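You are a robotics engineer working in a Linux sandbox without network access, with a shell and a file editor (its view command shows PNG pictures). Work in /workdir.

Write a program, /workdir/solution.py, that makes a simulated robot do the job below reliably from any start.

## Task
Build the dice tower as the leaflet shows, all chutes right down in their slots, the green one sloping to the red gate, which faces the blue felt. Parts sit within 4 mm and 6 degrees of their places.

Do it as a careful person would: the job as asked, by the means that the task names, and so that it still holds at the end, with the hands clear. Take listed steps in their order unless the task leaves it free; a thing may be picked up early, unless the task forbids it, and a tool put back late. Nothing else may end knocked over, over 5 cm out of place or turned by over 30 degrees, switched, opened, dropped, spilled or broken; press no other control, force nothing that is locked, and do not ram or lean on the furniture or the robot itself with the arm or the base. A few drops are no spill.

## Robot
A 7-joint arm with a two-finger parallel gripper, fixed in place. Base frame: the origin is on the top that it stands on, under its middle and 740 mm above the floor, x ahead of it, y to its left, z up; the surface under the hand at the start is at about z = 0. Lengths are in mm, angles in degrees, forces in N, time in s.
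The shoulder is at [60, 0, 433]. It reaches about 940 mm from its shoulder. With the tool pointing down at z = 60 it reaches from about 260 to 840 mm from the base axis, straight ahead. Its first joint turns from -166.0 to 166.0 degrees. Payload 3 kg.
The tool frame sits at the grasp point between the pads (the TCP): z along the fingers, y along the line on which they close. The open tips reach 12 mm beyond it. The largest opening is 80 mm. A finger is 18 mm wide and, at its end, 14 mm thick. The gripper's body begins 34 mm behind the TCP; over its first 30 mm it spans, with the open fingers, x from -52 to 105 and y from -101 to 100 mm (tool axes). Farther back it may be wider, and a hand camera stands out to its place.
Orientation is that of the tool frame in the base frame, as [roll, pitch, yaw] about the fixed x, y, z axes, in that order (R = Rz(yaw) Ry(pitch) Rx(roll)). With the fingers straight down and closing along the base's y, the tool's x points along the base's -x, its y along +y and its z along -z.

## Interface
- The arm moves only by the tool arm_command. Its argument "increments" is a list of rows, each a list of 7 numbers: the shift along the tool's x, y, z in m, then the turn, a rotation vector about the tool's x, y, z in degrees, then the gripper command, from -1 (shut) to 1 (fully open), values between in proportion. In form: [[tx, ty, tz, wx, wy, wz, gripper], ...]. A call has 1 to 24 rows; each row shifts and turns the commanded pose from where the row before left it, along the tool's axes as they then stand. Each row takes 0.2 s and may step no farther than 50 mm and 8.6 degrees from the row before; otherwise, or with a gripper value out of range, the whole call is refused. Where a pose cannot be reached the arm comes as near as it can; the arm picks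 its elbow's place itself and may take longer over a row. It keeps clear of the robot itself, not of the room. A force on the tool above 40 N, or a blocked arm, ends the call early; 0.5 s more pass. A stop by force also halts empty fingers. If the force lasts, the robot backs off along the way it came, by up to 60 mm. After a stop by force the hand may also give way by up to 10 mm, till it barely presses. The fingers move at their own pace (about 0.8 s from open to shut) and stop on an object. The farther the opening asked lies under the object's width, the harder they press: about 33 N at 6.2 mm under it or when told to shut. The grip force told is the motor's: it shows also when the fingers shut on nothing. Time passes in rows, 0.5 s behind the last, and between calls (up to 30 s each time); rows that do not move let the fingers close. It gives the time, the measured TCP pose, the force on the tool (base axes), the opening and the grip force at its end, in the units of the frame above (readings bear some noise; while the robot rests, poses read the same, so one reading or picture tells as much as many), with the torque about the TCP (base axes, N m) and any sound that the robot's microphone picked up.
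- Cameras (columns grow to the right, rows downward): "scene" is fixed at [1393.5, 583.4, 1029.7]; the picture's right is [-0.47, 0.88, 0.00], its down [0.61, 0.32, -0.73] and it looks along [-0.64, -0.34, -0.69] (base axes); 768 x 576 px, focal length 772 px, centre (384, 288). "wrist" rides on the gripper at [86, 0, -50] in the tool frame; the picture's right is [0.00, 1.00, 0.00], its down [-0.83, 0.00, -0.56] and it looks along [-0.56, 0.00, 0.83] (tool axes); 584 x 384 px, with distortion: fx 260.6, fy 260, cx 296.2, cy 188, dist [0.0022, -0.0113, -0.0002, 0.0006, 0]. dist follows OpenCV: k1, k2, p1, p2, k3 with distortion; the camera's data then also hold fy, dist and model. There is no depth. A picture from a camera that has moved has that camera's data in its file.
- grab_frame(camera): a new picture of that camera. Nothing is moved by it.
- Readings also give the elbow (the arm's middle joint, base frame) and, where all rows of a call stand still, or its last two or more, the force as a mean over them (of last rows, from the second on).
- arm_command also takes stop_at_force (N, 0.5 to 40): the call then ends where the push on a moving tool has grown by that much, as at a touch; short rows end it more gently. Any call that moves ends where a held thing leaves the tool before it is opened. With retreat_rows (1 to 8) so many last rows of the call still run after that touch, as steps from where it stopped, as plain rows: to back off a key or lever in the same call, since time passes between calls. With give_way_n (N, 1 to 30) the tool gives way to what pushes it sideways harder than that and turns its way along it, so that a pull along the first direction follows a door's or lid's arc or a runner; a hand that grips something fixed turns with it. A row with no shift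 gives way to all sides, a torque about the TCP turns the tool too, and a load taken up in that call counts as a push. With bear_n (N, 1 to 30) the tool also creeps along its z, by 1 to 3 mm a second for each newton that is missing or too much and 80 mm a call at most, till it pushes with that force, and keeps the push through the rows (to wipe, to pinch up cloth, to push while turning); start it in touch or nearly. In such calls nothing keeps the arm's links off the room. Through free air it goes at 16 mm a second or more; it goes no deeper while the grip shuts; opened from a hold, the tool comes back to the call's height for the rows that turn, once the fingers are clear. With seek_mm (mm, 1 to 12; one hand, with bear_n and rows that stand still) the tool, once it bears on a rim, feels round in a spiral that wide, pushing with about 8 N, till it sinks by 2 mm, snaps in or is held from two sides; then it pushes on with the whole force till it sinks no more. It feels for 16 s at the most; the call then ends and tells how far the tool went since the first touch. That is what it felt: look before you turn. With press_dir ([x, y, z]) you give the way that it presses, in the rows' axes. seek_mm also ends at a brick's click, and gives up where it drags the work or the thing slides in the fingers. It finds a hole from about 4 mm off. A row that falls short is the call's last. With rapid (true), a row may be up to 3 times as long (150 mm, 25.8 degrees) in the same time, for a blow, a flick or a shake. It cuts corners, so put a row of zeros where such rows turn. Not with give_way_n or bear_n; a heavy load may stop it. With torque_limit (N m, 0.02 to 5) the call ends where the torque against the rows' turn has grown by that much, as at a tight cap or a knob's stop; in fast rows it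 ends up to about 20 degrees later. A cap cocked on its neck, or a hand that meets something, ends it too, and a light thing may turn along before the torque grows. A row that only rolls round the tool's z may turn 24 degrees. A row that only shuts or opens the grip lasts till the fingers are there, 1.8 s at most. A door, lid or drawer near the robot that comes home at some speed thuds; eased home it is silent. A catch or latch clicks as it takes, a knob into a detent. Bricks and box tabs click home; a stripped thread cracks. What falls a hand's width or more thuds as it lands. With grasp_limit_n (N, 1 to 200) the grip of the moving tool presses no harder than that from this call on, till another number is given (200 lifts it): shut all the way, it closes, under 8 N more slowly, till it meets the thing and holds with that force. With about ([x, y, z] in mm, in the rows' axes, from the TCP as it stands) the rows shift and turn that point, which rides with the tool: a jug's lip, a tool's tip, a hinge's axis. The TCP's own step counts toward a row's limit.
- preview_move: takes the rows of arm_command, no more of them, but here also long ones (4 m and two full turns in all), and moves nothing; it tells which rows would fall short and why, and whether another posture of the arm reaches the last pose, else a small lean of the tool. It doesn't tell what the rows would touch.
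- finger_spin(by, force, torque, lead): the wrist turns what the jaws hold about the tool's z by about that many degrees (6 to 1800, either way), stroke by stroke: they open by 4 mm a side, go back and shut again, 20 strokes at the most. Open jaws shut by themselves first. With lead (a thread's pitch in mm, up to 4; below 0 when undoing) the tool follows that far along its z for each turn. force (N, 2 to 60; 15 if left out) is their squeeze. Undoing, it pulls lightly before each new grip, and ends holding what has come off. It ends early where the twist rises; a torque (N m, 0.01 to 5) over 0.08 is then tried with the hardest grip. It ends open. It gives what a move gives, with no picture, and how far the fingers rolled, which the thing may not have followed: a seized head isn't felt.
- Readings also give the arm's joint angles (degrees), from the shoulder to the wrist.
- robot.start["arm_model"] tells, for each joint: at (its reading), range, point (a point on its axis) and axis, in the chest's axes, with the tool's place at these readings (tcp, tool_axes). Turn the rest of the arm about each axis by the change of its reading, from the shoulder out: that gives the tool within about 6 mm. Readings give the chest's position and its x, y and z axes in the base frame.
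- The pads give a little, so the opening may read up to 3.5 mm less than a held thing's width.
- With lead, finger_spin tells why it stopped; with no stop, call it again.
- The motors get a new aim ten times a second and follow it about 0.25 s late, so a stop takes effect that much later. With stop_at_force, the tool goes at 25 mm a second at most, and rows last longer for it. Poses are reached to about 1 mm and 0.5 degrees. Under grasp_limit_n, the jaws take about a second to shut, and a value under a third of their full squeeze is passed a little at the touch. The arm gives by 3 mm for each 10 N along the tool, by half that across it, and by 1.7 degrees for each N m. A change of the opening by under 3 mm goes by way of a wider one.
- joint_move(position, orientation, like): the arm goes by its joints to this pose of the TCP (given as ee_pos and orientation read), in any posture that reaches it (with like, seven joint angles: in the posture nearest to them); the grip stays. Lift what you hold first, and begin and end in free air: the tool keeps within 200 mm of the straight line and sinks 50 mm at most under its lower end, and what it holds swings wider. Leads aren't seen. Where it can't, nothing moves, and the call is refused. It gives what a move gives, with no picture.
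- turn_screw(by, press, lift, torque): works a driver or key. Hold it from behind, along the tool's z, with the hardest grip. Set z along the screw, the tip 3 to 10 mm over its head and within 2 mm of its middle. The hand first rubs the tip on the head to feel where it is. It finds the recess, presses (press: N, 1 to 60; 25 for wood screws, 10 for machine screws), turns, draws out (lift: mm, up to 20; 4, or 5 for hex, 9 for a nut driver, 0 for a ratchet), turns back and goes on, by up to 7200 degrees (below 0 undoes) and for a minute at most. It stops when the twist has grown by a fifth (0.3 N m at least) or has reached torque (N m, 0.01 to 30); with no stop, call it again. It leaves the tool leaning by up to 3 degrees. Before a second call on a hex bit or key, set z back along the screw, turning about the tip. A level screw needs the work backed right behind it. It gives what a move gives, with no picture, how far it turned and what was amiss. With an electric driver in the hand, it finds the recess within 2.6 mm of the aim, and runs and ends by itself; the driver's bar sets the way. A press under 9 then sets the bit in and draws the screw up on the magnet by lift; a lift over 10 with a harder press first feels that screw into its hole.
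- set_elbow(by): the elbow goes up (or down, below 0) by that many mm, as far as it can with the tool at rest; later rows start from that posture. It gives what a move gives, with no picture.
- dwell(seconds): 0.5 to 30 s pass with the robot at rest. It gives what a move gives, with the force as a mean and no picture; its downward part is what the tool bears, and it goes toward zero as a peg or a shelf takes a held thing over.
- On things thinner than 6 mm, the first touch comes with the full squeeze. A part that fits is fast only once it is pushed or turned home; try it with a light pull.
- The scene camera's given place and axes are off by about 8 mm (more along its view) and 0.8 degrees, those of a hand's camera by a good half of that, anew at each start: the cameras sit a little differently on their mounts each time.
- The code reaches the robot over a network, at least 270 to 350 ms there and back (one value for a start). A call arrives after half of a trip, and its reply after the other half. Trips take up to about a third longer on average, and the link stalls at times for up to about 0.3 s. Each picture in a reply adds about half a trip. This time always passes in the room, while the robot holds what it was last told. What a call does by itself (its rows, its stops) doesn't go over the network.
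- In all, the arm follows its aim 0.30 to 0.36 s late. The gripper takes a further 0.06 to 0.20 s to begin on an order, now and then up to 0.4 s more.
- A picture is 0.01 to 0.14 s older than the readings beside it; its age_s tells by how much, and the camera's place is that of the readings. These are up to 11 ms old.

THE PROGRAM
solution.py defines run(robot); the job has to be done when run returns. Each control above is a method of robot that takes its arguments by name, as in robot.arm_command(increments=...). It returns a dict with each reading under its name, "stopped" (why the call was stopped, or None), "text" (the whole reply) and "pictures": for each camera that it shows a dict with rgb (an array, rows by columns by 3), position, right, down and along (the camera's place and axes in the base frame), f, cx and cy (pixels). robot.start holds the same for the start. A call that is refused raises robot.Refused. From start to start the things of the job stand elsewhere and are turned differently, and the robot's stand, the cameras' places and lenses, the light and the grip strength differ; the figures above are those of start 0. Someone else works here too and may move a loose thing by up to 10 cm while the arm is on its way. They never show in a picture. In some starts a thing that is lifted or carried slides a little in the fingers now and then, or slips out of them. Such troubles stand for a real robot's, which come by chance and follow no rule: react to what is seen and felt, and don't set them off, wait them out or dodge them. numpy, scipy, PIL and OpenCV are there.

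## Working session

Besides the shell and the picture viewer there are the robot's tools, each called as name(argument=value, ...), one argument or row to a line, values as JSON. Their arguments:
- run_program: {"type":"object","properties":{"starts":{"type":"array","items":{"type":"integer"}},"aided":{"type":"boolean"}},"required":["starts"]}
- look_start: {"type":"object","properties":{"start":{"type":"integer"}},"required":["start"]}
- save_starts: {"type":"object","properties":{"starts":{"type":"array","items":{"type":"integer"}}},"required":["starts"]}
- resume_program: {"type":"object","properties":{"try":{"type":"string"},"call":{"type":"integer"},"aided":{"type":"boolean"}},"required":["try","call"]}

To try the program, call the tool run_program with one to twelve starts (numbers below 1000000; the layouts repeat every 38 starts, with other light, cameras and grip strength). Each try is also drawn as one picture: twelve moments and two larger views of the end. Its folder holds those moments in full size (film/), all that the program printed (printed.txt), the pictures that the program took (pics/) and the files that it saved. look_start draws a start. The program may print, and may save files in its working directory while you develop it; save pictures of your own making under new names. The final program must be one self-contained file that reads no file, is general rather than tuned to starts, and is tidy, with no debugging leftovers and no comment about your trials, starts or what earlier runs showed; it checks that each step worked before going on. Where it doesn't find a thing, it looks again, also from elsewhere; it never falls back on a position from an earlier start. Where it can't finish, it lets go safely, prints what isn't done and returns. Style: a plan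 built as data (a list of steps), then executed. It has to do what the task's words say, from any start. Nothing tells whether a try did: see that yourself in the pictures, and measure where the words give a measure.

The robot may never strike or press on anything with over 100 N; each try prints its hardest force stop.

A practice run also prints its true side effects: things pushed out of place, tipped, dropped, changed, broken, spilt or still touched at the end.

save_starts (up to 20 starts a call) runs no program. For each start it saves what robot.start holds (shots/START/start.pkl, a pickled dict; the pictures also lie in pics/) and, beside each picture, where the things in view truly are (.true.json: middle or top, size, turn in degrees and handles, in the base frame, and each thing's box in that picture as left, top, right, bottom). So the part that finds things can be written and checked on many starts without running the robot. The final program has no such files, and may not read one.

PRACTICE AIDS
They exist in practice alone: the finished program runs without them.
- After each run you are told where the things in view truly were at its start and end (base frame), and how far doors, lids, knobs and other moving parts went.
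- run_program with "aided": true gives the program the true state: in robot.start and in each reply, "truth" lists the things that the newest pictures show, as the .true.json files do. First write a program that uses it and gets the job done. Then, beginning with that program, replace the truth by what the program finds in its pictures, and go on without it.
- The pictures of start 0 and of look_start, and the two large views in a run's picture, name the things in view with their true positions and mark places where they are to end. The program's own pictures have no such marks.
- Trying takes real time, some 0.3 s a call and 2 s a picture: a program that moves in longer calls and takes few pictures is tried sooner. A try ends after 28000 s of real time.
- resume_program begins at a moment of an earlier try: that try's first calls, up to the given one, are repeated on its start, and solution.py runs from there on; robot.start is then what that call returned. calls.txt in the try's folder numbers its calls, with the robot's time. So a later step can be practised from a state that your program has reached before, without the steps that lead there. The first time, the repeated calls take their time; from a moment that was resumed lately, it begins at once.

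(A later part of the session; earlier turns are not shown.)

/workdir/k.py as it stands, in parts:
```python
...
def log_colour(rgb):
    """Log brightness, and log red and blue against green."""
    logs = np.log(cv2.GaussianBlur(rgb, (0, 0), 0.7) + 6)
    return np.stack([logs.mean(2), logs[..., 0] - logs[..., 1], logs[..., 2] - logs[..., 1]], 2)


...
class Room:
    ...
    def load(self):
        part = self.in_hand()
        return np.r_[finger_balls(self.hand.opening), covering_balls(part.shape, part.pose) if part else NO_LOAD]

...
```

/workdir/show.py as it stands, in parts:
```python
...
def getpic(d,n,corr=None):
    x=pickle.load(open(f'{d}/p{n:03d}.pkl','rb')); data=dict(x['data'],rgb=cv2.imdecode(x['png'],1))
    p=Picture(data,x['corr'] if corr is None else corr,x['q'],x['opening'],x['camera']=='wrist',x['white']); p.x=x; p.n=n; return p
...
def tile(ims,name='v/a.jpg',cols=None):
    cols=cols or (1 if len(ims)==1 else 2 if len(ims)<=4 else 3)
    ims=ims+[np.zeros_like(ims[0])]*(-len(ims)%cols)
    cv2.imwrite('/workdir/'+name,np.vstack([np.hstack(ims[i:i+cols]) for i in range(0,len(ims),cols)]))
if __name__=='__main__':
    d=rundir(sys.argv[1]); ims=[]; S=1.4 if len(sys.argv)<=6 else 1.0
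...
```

run_program(
  starts=[73,74,75,76,77,78,79,80],
  aided=true,
)

```text
start 73: the program ran to its end; ended at 502 s after 262 calls; force stops 0; side effects: none; picture: runs/024_start73/film.png
truly, at the start (base frame, mm): tower base middle [279.0, 421.0, 14.0], turned 90.0 degrees; long chute middle [263.0, 165.0, 42.0], turned 101.0 degrees; short chute middle [332.0, 178.0, 29.0], turned 101.0 degrees; short chute middle [401.0, 191.0, 29.0], turned 101.0 degrees; slotted side wall middle [421.0, 83.0, 95.0], turned 101.0 degrees; slotted side wall middle [353.0, 70.0, 95.0], turned -79.0 degrees; blue end wall middle [346.0, 704.0, 95.0], turned 99.0 degrees; red gate wall middle [415.0, 715.0, 95.0], turned 99.0 degrees; tower crown middle [330.0, 793.0, 23.0], turned -86.0 degrees; dice tower leaflet middle [12.0, 458.0, 133.0], turned 95.0 degrees
truly, at the end (base frame, mm): tower base middle [279.0, 421.0, 14.0], turned 90.0 degrees; long chute middle [231.0, 220.0, 18.0], turned 20.0 degrees; short chute middle [333.0, 178.0, 29.0], turned 101.0 degrees; short chute middle [149.0, 236.0, 3.0], turned 72.0 degrees; slotted side wall middle [319.0, 376.0, 39.0], turned 11.0 degrees; blue end wall middle [356.0, 352.0, 22.0], turned 29.0 degrees; red gate wall middle [434.0, 579.0, 3.0], turned 102.0 degrees; tower crown middle [330.0, 793.0, 23.0], turned -86.0 degrees; tower chute tray middle [348.0, 125.0, 13.0], turned 101.0 degrees
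The dice tower is built.

start 74: the program ran to its end; ended at 523 s after 264 calls; force stops 0; side effects: none; picture: runs/024_start74/film.png
truly, at the start (base frame, mm): tower base middle [517.0, 200.0, 14.0], turned -139.0 degrees; long chute middle [322.0, 7.0, 42.0], turned 30.0 degrees; short chute middle [357.0, -54.0, 29.0], turned 30.0 degrees; short chute middle [392.0, -114.0, 29.0], turned 30.0 degrees; slotted side wall middle [296.0, -169.0, 95.0], turned 30.0 degrees; slotted side wall middle [261.0, -109.0, 95.0], turned -150.0 degrees; blue end wall middle [713.0, 327.0, 95.0], turned 40.0 degrees; red gate wall middle [758.0, 273.0, 95.0], turned 40.0 degrees; tower crown middle [759.0, 428.0, 23.0], turned 14.0 degrees; tower chute tray middle [311.0, -86.0, 13.0], turned 30.0 degrees
truly, at the end (base frame, mm): tower base middle [502.0, 186.0, 14.0], turned -126.0 degrees; long chute middle [376.0, 24.0, 19.0], turned 21.0 degrees; short chute middle [358.0, -56.0, 29.0], turned 31.0 degrees; short chute middle [611.0, 176.0, 3.0], turned 44.0 degrees; slotted side wall middle [300.0, -175.0, 96.0], turned 31.0 degrees; slotted side wall middle [284.0, -142.0, 105.0], turned -152.0 degrees; blue end wall middle [542.0, 229.0, 31.0], turned -36.0 degrees; red gate wall middle [751.0, 173.0, 14.0], turned 105.0 degrees; tower crown middle [759.0, 428.0, 23.0], turned 14.0 degrees; tower chute tray middle [313.0, -89.0, 13.0], turned 31.0 degrees
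The dice tower is built.

start 75: the program ran to its end; ended at 527 s after 273 calls; force stops 0; side effects: none; picture: runs/024_start75/film.png
truly, at the start (base frame, mm): tower base middle [545.0, 116.0, 14.0], turned 79.0 degrees; long chute middle [334.0, -15.0, 42.0], turned 45.0 degrees; short chute middle [383.0, -65.0, 29.0], turned 45.0 degrees; short chute middle [432.0, -115.0, 29.0], turned 45.0 degrees; slotted side wall middle [354.0, -192.0, 95.0], turned 45.0 degrees; slotted side wall middle [305.0, -142.0, 95.0], turned -135.0 degrees; blue end wall middle [716.0, 338.0, 95.0], turned 47.0 degrees; red gate wall middle [767.0, 291.0, 95.0], turned 47.0 degrees; tower crown middle [785.0, 422.0, 23.0], turned 41.0 degrees; tower chute tray middle [348.0, -107.0, 13.0], turned 45.0 degrees
truly, at the end (base frame, mm): tower base middle [545.0, 116.0, 14.0], turned 79.0 degrees; long chute middle [515.0, -39.0, 10.0], turned -167.0 degrees; short chute middle [383.0, -64.0, 29.0], turned 45.0 degrees; short chute middle [535.0, -64.0, 3.0], turned -135.0 degrees; slotted side wall middle [296.0, -115.0, 27.0], turned 47.0 degrees; slotted side wall middle [343.0, -7.0, 33.0], turned -154.0 degrees; blue end wall middle [639.0, 387.0, 20.0], turned 16.0 degrees; red gate wall middle [755.0, 159.0, 10.0], turned 122.0 degrees; tower crown middle [785.0, 422.0, 23.0], turned 41.0 degrees; tower chute tray middle [347.0, -107.0, 13.0], turned 45.0 degrees; dice tower leaflet middle [310.0, 335.0, 133.0], turned 49.0 degrees
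The dice tower is built.

start 76: the program ran to its end; ended at 549 s after 284 calls; force stops 0; side effects: none; picture: runs/024_start76/film.png
truly, at the start (base frame, mm): tower base middle [548.0, 135.0, 14.0], turned -145.0 degrees; long chute middle [311.0, 9.0, 42.0], turned 43.0 degrees; short chute middle [359.0, -43.0, 29.0], turned 43.0 degrees; short chute middle [406.0, -94.0, 29.0], turned 43.0 degrees; slotted side wall middle [326.0, -169.0, 95.0], turned 43.0 degrees; slotted side wall middle [278.0, -117.0, 95.0], turned -137.0 degrees; blue end wall middle [725.0, 281.0, 95.0], turned 52.0 degrees; red gate wall middle [779.0, 238.0, 95.0], turned 52.0 degrees; tower crown middle [843.0, 325.0, 23.0], turned 73.0 degrees; tower chute tray middle [322.0, -84.0, 13.0], turned 43.0 degrees
truly, at the end (base frame, mm): tower base middle [548.0, 134.0, 14.0], turned -119.0 degrees; long chute middle [428.0, -3.0, 14.0], turned 40.0 degrees; short chute middle [359.0, -44.0, 29.0], turned 43.0 degrees; short chute middle [523.0, 78.0, 11.0], turned -40.0 degrees; slotted side wall middle [542.0, 69.0, 31.0], turned -151.0 degrees; slotted side wall middle [415.0, 45.0, 32.0], turned -29.0 degrees; blue end wall middle [651.0, 154.0, 19.0], turned -16.0 degrees; red gate wall middle [495.0, 223.0, 22.0], turned 64.0 degrees; tower crown middle [844.0, 325.0, 23.0], turned 73.0 degrees; tower chute tray middle [322.0, -84.0, 13.0], turned 43.0 degrees; dice tower leaflet middle [306.0, 338.0, 133.0], turned 55.0 degrees; tower wall tray middle [763.0, 321.0, 13.0], turned 52.0 degrees
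The dice tower is built.

start 77: the program ran to its end; ended at 560 s after 311 calls; force stops 0; side effects: none; picture: runs/024_start77/film.png
truly, at the start (base frame, mm): tower base middle [442.0, 276.0, 14.0], turned 122.0 degrees; long chute middle [744.0, 234.0, 42.0], turned -161.0 degrees; short chute middle [721.0, 301.0, 29.0], turned -161.0 degrees; short chute middle [698.0, 367.0, 29.0], turned -161.0 degrees; slotted side wall middle [802.0, 403.0, 95.0], turned -161.0 degrees; slotted side wall middle [825.0, 337.0, 95.0], turned 19.0 degrees; blue end wall middle [210.0, 357.0, 95.0], turned -176.0 degrees; red gate wall middle [206.0, 427.0, 95.0], turned -176.0 degrees; tower crown middle [88.0, 369.0, 23.0], turned 121.0 degrees; dice tower leaflet middle [491.0, 15.0, 133.0], turned -178.0 degrees; tower chute tray middle [772.0, 323.0, 13.0], turned -161.0 degrees
truly, at the end (base frame, mm): tower base middle [442.0, 275.0, 14.0], turned 135.0 degrees; long chute middle [595.0, 212.0, 16.0], turned -51.0 degrees; short chute middle [722.0, 300.0, 29.0], turned -161.0 degrees; short chute middle [566.0, 206.0, 21.0], turned -140.0 degrees; slotted side wall middle [517.0, 385.0, 7.0], turned -107.0 degrees; slotted side wall middle [714.0, 212.0, 23.0], turned 58.0 degrees; blue end wall middle [553.0, 359.0, 3.0], turned -176.0 degrees; red gate wall middle [468.0, 237.0, 31.0], turned -140.0 degrees; tower crown middle [378.0, 436.0, 15.0], turned 98.0 degrees; tower chute tray middle [772.0, 323.0, 13.0], turned -161.0 degrees; tower wall tray middle [155.0, 358.0, 13.0], turned -176.0 degrees; dice tower leaflet middle [491.0, 15.0, 133.0], turned -178.0 degrees
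The dice tower is built.

start 78: the program ran to its end; ended at 570 s after 311 calls; force stops 0; side effects: none; picture: runs/024_start78/film.png
truly, at the start (base frame, mm): tower base middle [530.0, 179.0, 14.0], turned 31.0 degrees; long chute middle [396.0, 9.0, 42.0], turned 43.0 degrees; short chute middle [443.0, -42.0, 29.0], turned 43.0 degrees; short chute middle [491.0, -94.0, 29.0], turned 43.0 degrees; slotted side wall middle [410.0, -168.0, 95.0], turned 43.0 degrees; slotted side wall middle [362.0, -117.0, 95.0], turned -137.0 degrees; blue end wall middle [806.0, 325.0, 95.0], turned 63.0 degrees; red gate wall middle [868.0, 292.0, 95.0], turned 63.0 degrees; tower crown middle [671.0, 74.0, 15.0], turned 20.0 degrees; dice tower leaflet middle [365.0, 363.0, 133.0], turned 46.0 degrees
truly, at the end (base frame, mm): tower base middle [530.0, 179.0, 14.0], turned 57.0 degrees; long chute middle [492.0, 288.0, 3.0], turned 36.0 degrees; short chute middle [443.0, -42.0, 29.0], turned 43.0 degrees; short chute middle [430.0, 148.0, 21.0], turned 152.0 degrees; slotted side wall middle [538.0, 35.0, 37.0], turned -137.0 degrees; slotted side wall middle [250.0, -155.0, 12.0], turned -87.0 degrees; blue end wall middle [495.0, 93.0, 31.0], turned 128.0 degrees; red gate wall middle [699.0, 117.0, 3.0], turned 39.0 degrees; tower crown middle [639.0, 38.0, 15.0], turned 32.0 degrees; tower chute tray middle [406.0, -82.0, 13.0], turned 43.0 degrees; dice tower leaflet middle [365.0, 363.0, 133.0], turned 46.0 degrees
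The dice tower is built.

start 79: the program ran to its end; ended at 568 s after 314 calls; force stops 0; side effects: none; picture: runs/024_start79/film.png
truly, at the start (base frame, mm): tower base middle [381.0, -416.0, 14.0], turned 180.0 degrees; long chute middle [128.0, -307.0, 42.0], turned 0.0 degrees; short chute middle [129.0, -377.0, 29.0], turned 0.0 degrees; short chute middle [129.0, -447.0, 29.0], turned 0.0 degrees; slotted side wall middle [19.0, -448.0, 95.0], turned 0.0 degrees; slotted side wall middle [19.0, -378.0, 95.0], turned -180.0 degrees; blue end wall middle [632.0, -415.0, 95.0], turned 11.0 degrees; red gate wall middle [645.0, -484.0, 95.0], turned 11.0 degrees; tower crown middle [743.0, -380.0, 23.0], turned -79.0 degrees; tower chute tray middle [74.0, -382.0, 13.0], turned 0.0 degrees; dice tower leaflet middle [399.0, -57.0, 133.0], turned 19.0 degrees
truly, at the end (base frame, mm): tower base middle [381.0, -416.0, 14.0], turned -155.0 degrees; long chute middle [309.0, -287.0, 34.0], turned -164.0 degrees; short chute middle [128.0, -374.0, 29.0], turned 0.0 degrees; short chute middle [429.0, -392.0, 31.0], turned 81.0 degrees; slotted side wall middle [259.0, -377.0, 26.0], turned -121.0 degrees; slotted side wall middle [366.0, -538.0, 7.0], turned -70.0 degrees; blue end wall middle [700.0, -360.0, 41.0], turned 20.0 degrees; red gate wall middle [508.0, -524.0, 10.0], turned -72.0 degrees; tower crown middle [715.0, -234.0, 39.0], turned -6.0 degrees; tower chute tray middle [73.0, -380.0, 13.0], turned 1.0 degrees; dice tower leaflet middle [399.0, -57.0, 133.0], turned 19.0 degrees; tower wall tray middle [687.0, -410.0, 13.0], turned 11.0 degrees
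The dice tower is built.

start 80: the simulator could not run this start; take another
```

```bash
cd /workdir; for d in runs/024_*; do echo $d; grep -E "TROUBLE|LIES|REFUSED" $d/trace.txt | sed -e "s/'size.*'yaw'/yaw/" | cut -c1-170; done
```

```text
runs/024_start73
[31] TROUBLE Trouble('no place to look from')
[59] LIES {'name': 'blue end wall', 'centre': [318.0, 421.0, 115.0], yaw: 29.0, 'tilt': 0, 'foot_top_z': [28.0, 203.0]}
[96] LIES {'name': 'red gate wall', 'centre': [434.0, 579.0, 3.0], yaw: 102.0, 'tilt': 90, 'foot_top_z': [0.0, 5.0]}
[133] LIES {'name': 'short chute', 'centre': [149.0, 236.0, 3.0], yaw: 72.0, 'tilt': 90, 'foot_top_z': [0.0, 5.0]}
[148] TROUBLE Trouble('no grip on the first yellow chute is within reach')
[178] LIES {'name': 'long chute', 'centre': [231.0, 220.0, 18.0], yaw: 20.0, 'tilt': 80, 'foot_top_z': [9.0, 28.0]}
[210] REFUSED joint_move it found no way there; nothing moved [102.3  21.1 -91.6 150.8  30.3  71.   17.7] [ 90.31 -12.65 -63.85 140.7    9.08  64.44 -10.24]
[223] LIES {'name': 'slotted side wall', 'centre': [319.0, 376.0, 39.0], yaw: 11.0, 'tilt': 87, 'foot_top_z': [24.0, 53.0]}
runs/024_start74
[49] TROUBLE Trouble('no grip on the crown is within reach')
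[79] LIES {'name': 'blue end wall', 'centre': [542.0, 229.0, 31.0], yaw: -36.0, 'tilt': 90, 'foot_top_z': [28.0, 33.0]}
[117] LIES {'name': 'red gate wall', 'centre': [751.0, 173.0, 14.0], yaw: 105.0, 'tilt': 90, 'foot_top_z': [0.0, 28.0]}
[154] LIES {'name': 'short chute', 'centre': [611.0, 176.0, 3.0], yaw: 44.0, 'tilt': 90, 'foot_top_z': [0.0, 5.0]}
[167] TROUBLE Trouble('no grip on the first yellow chute is within reach')
[197] LIES {'name': 'long chute', 'centre': [375.0, 27.0, 19.0], yaw: 20.0, 'tilt': 88, 'foot_top_z': [9.0, 29.0]}
[240] LIES {'name': 'slotted side wall', 'centre': [280.0, -139.0, 105.0], yaw: -153.0, 'tilt': 26, 'foot_top_z': [22.0, 188.0]}
[262] TROUBLE Trouble('the fingers missed the first side wall')
runs/024_start75
[36] TROUBLE Trouble('no grip on the crown is within reach')
[66] LIES {'name': 'blue end wall', 'centre': [639.0, 387.0, 20.0], yaw: 16.0, 'tilt': 95, 'foot_top_z': [8.0, 33.0]}
[107] LIES {'name': 'red gate wall', 'centre': [755.0, 159.0, 10.0], yaw: 122.0, 'tilt': 90, 'foot_top_z': [0.0, 21.0]}
[132] REFUSED joint_move it found no way there; nothing moved [  4.2  29.9  -9.5 147.4  56.7   5.5  74.5] [-17.18  15.47   3.93 141.35  59.68  42.69 -27.18]
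[143] LIES {'name': 'short chute', 'centre': [535.0, -64.0, 3.0], yaw: -134.0, 'tilt': 90, 'foot_top_z': [0.0, 5.0]}
[156] TROUBLE Trouble('no grip on the first yellow chute is within reach')
[186] LIES {'name': 'long chute', 'centre': [515.0, -39.0, 10.0], yaw: -167.0, 'tilt': 81, 'foot_top_z': [-1.0, 21.0]}
[223] LIES {'name': 'slotted side wall', 'centre': [343.0, -7.0, 33.0], yaw: -154.0, 'tilt': 105, 'foot_top_z': [5.0, 60.0]}
[263] LIES {'name': 'slotted side wall', 'centre': [296.0, -115.0, 27.0], yaw: 47.0, 'tilt': 101, 'foot_top_z': [8.0, 45.0]}
runs/024_start76
[47] TROUBLE Trouble('no grip on the crown is within reach')
[76] LIES {'name': 'blue end wall', 'centre': [637.0, 160.0, 23.0], yaw: -19.0, 'tilt': 94, 'foot_top_z': [0.0, 46.0]}
[115] LIES {'name': 'red gate wall', 'centre': [496.0, 223.0, 22.0], yaw: 63.0, 'tilt': 103, 'foot_top_z': [0.0, 44.0]}
[153] LIES {'name': 'short chute', 'centre': [540.0, 60.0, 25.0], yaw: -51.0, 'tilt': 97, 'foot_top_z': [8.0, 42.0]}
[166] TROUBLE Trouble('no grip on the first yellow chute is within reach')
[195] LIES {'name': 'long chute', 'centre': [428.0, -3.0, 14.0], yaw: 40.0, 'tilt': 91, 'foot_top_z': [0.0, 28.0]}
[233] LIES {'name': 'slotted side wall', 'centre': [415.0, 45.0, 32.0], yaw: -29.0, 'tilt': 98, 'foot_top_z': [-1.0, 64.0]}
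[275] LIES {'name': 'slotted side wall', 'centre': [542.0, 69.0, 31.0], yaw: -151.0, 'tilt': 90, 'foot_top_z': [28.0, 33.0]}
runs/024_start77
[73] LIES {'name': 'tower crown', 'centre': [378.0, 436.0, 15.0], yaw: 98.0, 'tilt': 180, 'foot_top_z': [0.0, 30.0]}
[113] LIES {'name': 'blue end wall', 'centre': [552.0, 359.0, 3.0], yaw: -176.0, 'tilt': 90, 'foot_top_z': [0.0, 5.0]}
[151] LIES {'name': 'red gate wall', 'centre': [468.0, 236.0, 31.0], yaw: -140.0, 'tilt': 90, 'foot_top_z': [28.0, 33.0]}
[187] LIES {'name': 'short chute', 'centre': [565.0, 204.0, 22.0], yaw: -135.0, 'tilt': 88, 'foot_top_z': [-1.0, 44.0]}
[200] TROUBLE Trouble('no grip on the first yellow chute is within reach')
[229] LIES {'name': 'long chute', 'centre': [595.0, 212.0, 16.0], yaw: -51.0, 'tilt': 66, 'foot_top_z': [0.0, 32.0]}
[267] LIES {'name': 'slotted side wall', 'centre': [714.0, 212.0, 23.0], yaw: 58.0, 'tilt': 90, 'foot_top_z': [20.0, 25.0]}
[302] LIES {'name': 'slotted side wall', 'centre': [517.0, 385.0, 7.0], yaw: -107.0, 'tilt': 93, 'foot_top_z': [0.0, 15.0]}
runs/024_start78
[69] LIES {'name': 'tower crown', 'centre': [639.0, 38.0, 15.0], yaw: 32.0, 'tilt': 180, 'foot_top_z': [0.0, 30.0]}
[107] LIES {'name': 'blue end wall', 'centre': [480.0, 79.0, 56.0], yaw: 128.0, 'tilt': 73, 'foot_top_z': [28.0, 85.0]}
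[143] LIES {'name': 'red gate wall', 'centre': [699.0, 117.0, 3.0], yaw: 39.0, 'tilt': 90, 'foot_top_z': [0.0, 5.0]}
[181] LIES {'name': 'short chute', 'centre': [430.0, 148.0, 21.0], yaw: 152.0, 'tilt': 92, 'foot_top_z': [0.0, 42.0]}
[194] TROUBLE Trouble('no grip on the first yellow chute is within reach')
[224] LIES {'name': 'long chute', 'centre': [492.0, 288.0, 3.0], yaw: 36.0, 'tilt': 90, 'foot_top_z': [0.0, 5.0]}
[258] LIES {'name': 'slotted side wall', 'centre': [250.0, -155.0, 12.0], yaw: -87.0, 'tilt': 95, 'foot_top_z': [0.0, 24.0]}
[302] LIES {'name': 'slotted side wall', 'centre': [538.0, 35.0, 37.0], yaw: -137.0, 'tilt': 96, 'foot_top_z': [0.0, 74.0]}
runs/024_start79
[71] LIES {'name': 'tower crown', 'centre': [715.0, -234.0, 39.0], yaw: -6.0, 'tilt': 90, 'foot_top_z': [0.0, 78.0]}
[108] LIES {'name': 'blue end wall', 'centre': [700.0, -360.0, 41.0], yaw: 21.0, 'tilt': 90, 'foot_top_z': [8.0, 74.0]}
[147] LIES {'name': 'red gate wall', 'centre': [508.0, -524.0, 10.0], yaw: -72.0, 'tilt': 95, 'foot_top_z': [0.0, 21.0]}
[185] LIES {'name': 'short chute', 'centre': [429.0, -392.0, 31.0], yaw: 81.0, 'tilt': 90, 'foot_top_z': [28.0, 33.0]}
[197] TROUBLE Trouble('no grip on the first yellow chute is within reach')
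[224] LIES {'name': 'long chute', 'centre': [309.0, -287.0, 34.0], yaw: -164.0, 'tilt': 180, 'foot_top_z': [0.0, 68.0]}
[266] LIES {'name': 'slotted side wall', 'centre': [366.0, -538.0, 7.0], yaw: -70.0, 'tilt': 87, 'foot_top_z': [0.0, 13.0]}
[305] LIES {'name': 'slotted side wall', 'centre': [259.0, -377.0, 26.0], yaw: -121.0, 'tilt': 95, 'foot_top_z': [14.0, 39.0]}
```

```bash
cd /workdir; cat > dset.py <<'E'
from show import *
def drops(prefix='024'):
    out=[]
    for d in sorted(glob.glob(f'/workdir/runs/{prefix}_*')):
        try: f=open(d+'/drops.pkl','rb')
        except FileNotFoundError: continue
        while True:
            try: out.append(dict(pickle.load(f),d=d))
            except EOFError: break
    return out
if __name__=='__main__':
    ims=[]
    for i,r in enumerate(drops()):
        p=getpic(r['d'],(r['close']+r['over'])[1 if len(r['close'])>1 else 0])
        im=(255*(p.rgb[:,:,::-1]/255)**.75).astype(np.uint8)[::-1,::-1][90:330,150:430].copy()
        cv2.putText(im,f"{i} {r['name'][:10]} t{r['truth']['tilt'] if r['truth'] else '?'}",(3,14),0,.5,(0,255,255),1); ims.append(cv2.resize(im,(224,192)))
    tile(ims,cols=8)
E
python3 dset.py
```

```text
(no output)
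```

View /workdir/v/a.jpg

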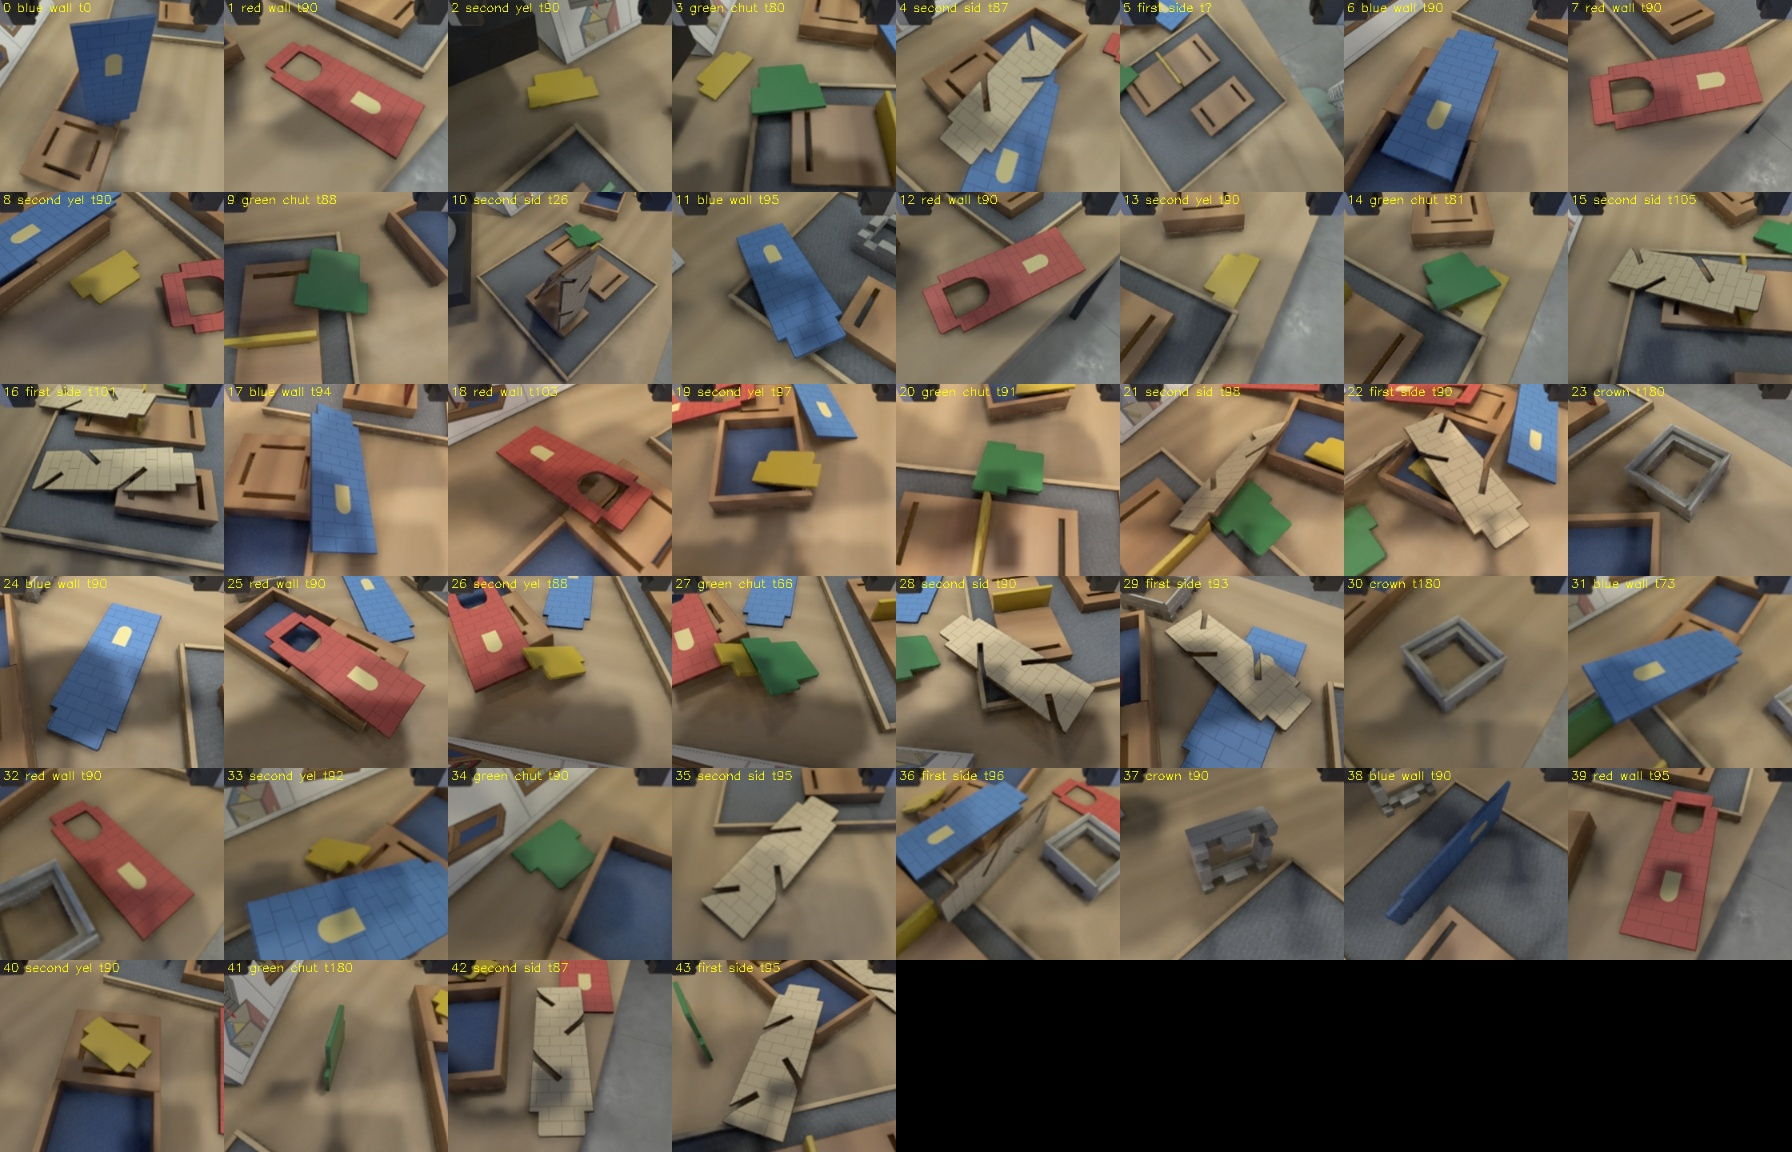

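```bash
cd /workdir; cat > t6.py <<'E'
from dset import *
D=drops(); ims=[]
for i in (4,15,21,28,29,35,36,42,43):
    r=D[i]; p=getpic(r['d'],r['over'][0])
    light,red,blue=np.moveaxis(log_colour(p.rgb)-p.white,2,0)
    a=(255*(p.rgb[:,:,::-1]/255)**.75).astype(np.uint8)
    b=np.clip(np.dstack([128+blue*600,128+0*red,128+red*900]),0,255).astype(np.uint8)
    g=cv2.GaussianBlur(red,(0,0),1.5); c=np.clip(128-g*1200,0,255).astype(np.uint8)
    ims.append(np.hstack([a[::-1,::-1][60:330,130:450],cv2.cvtColor(c,8)[::-1,::-1][60:330,130:450]]))
tile(ims,cols=3)
E
python3 t6.py
```

```text
(no output)
```

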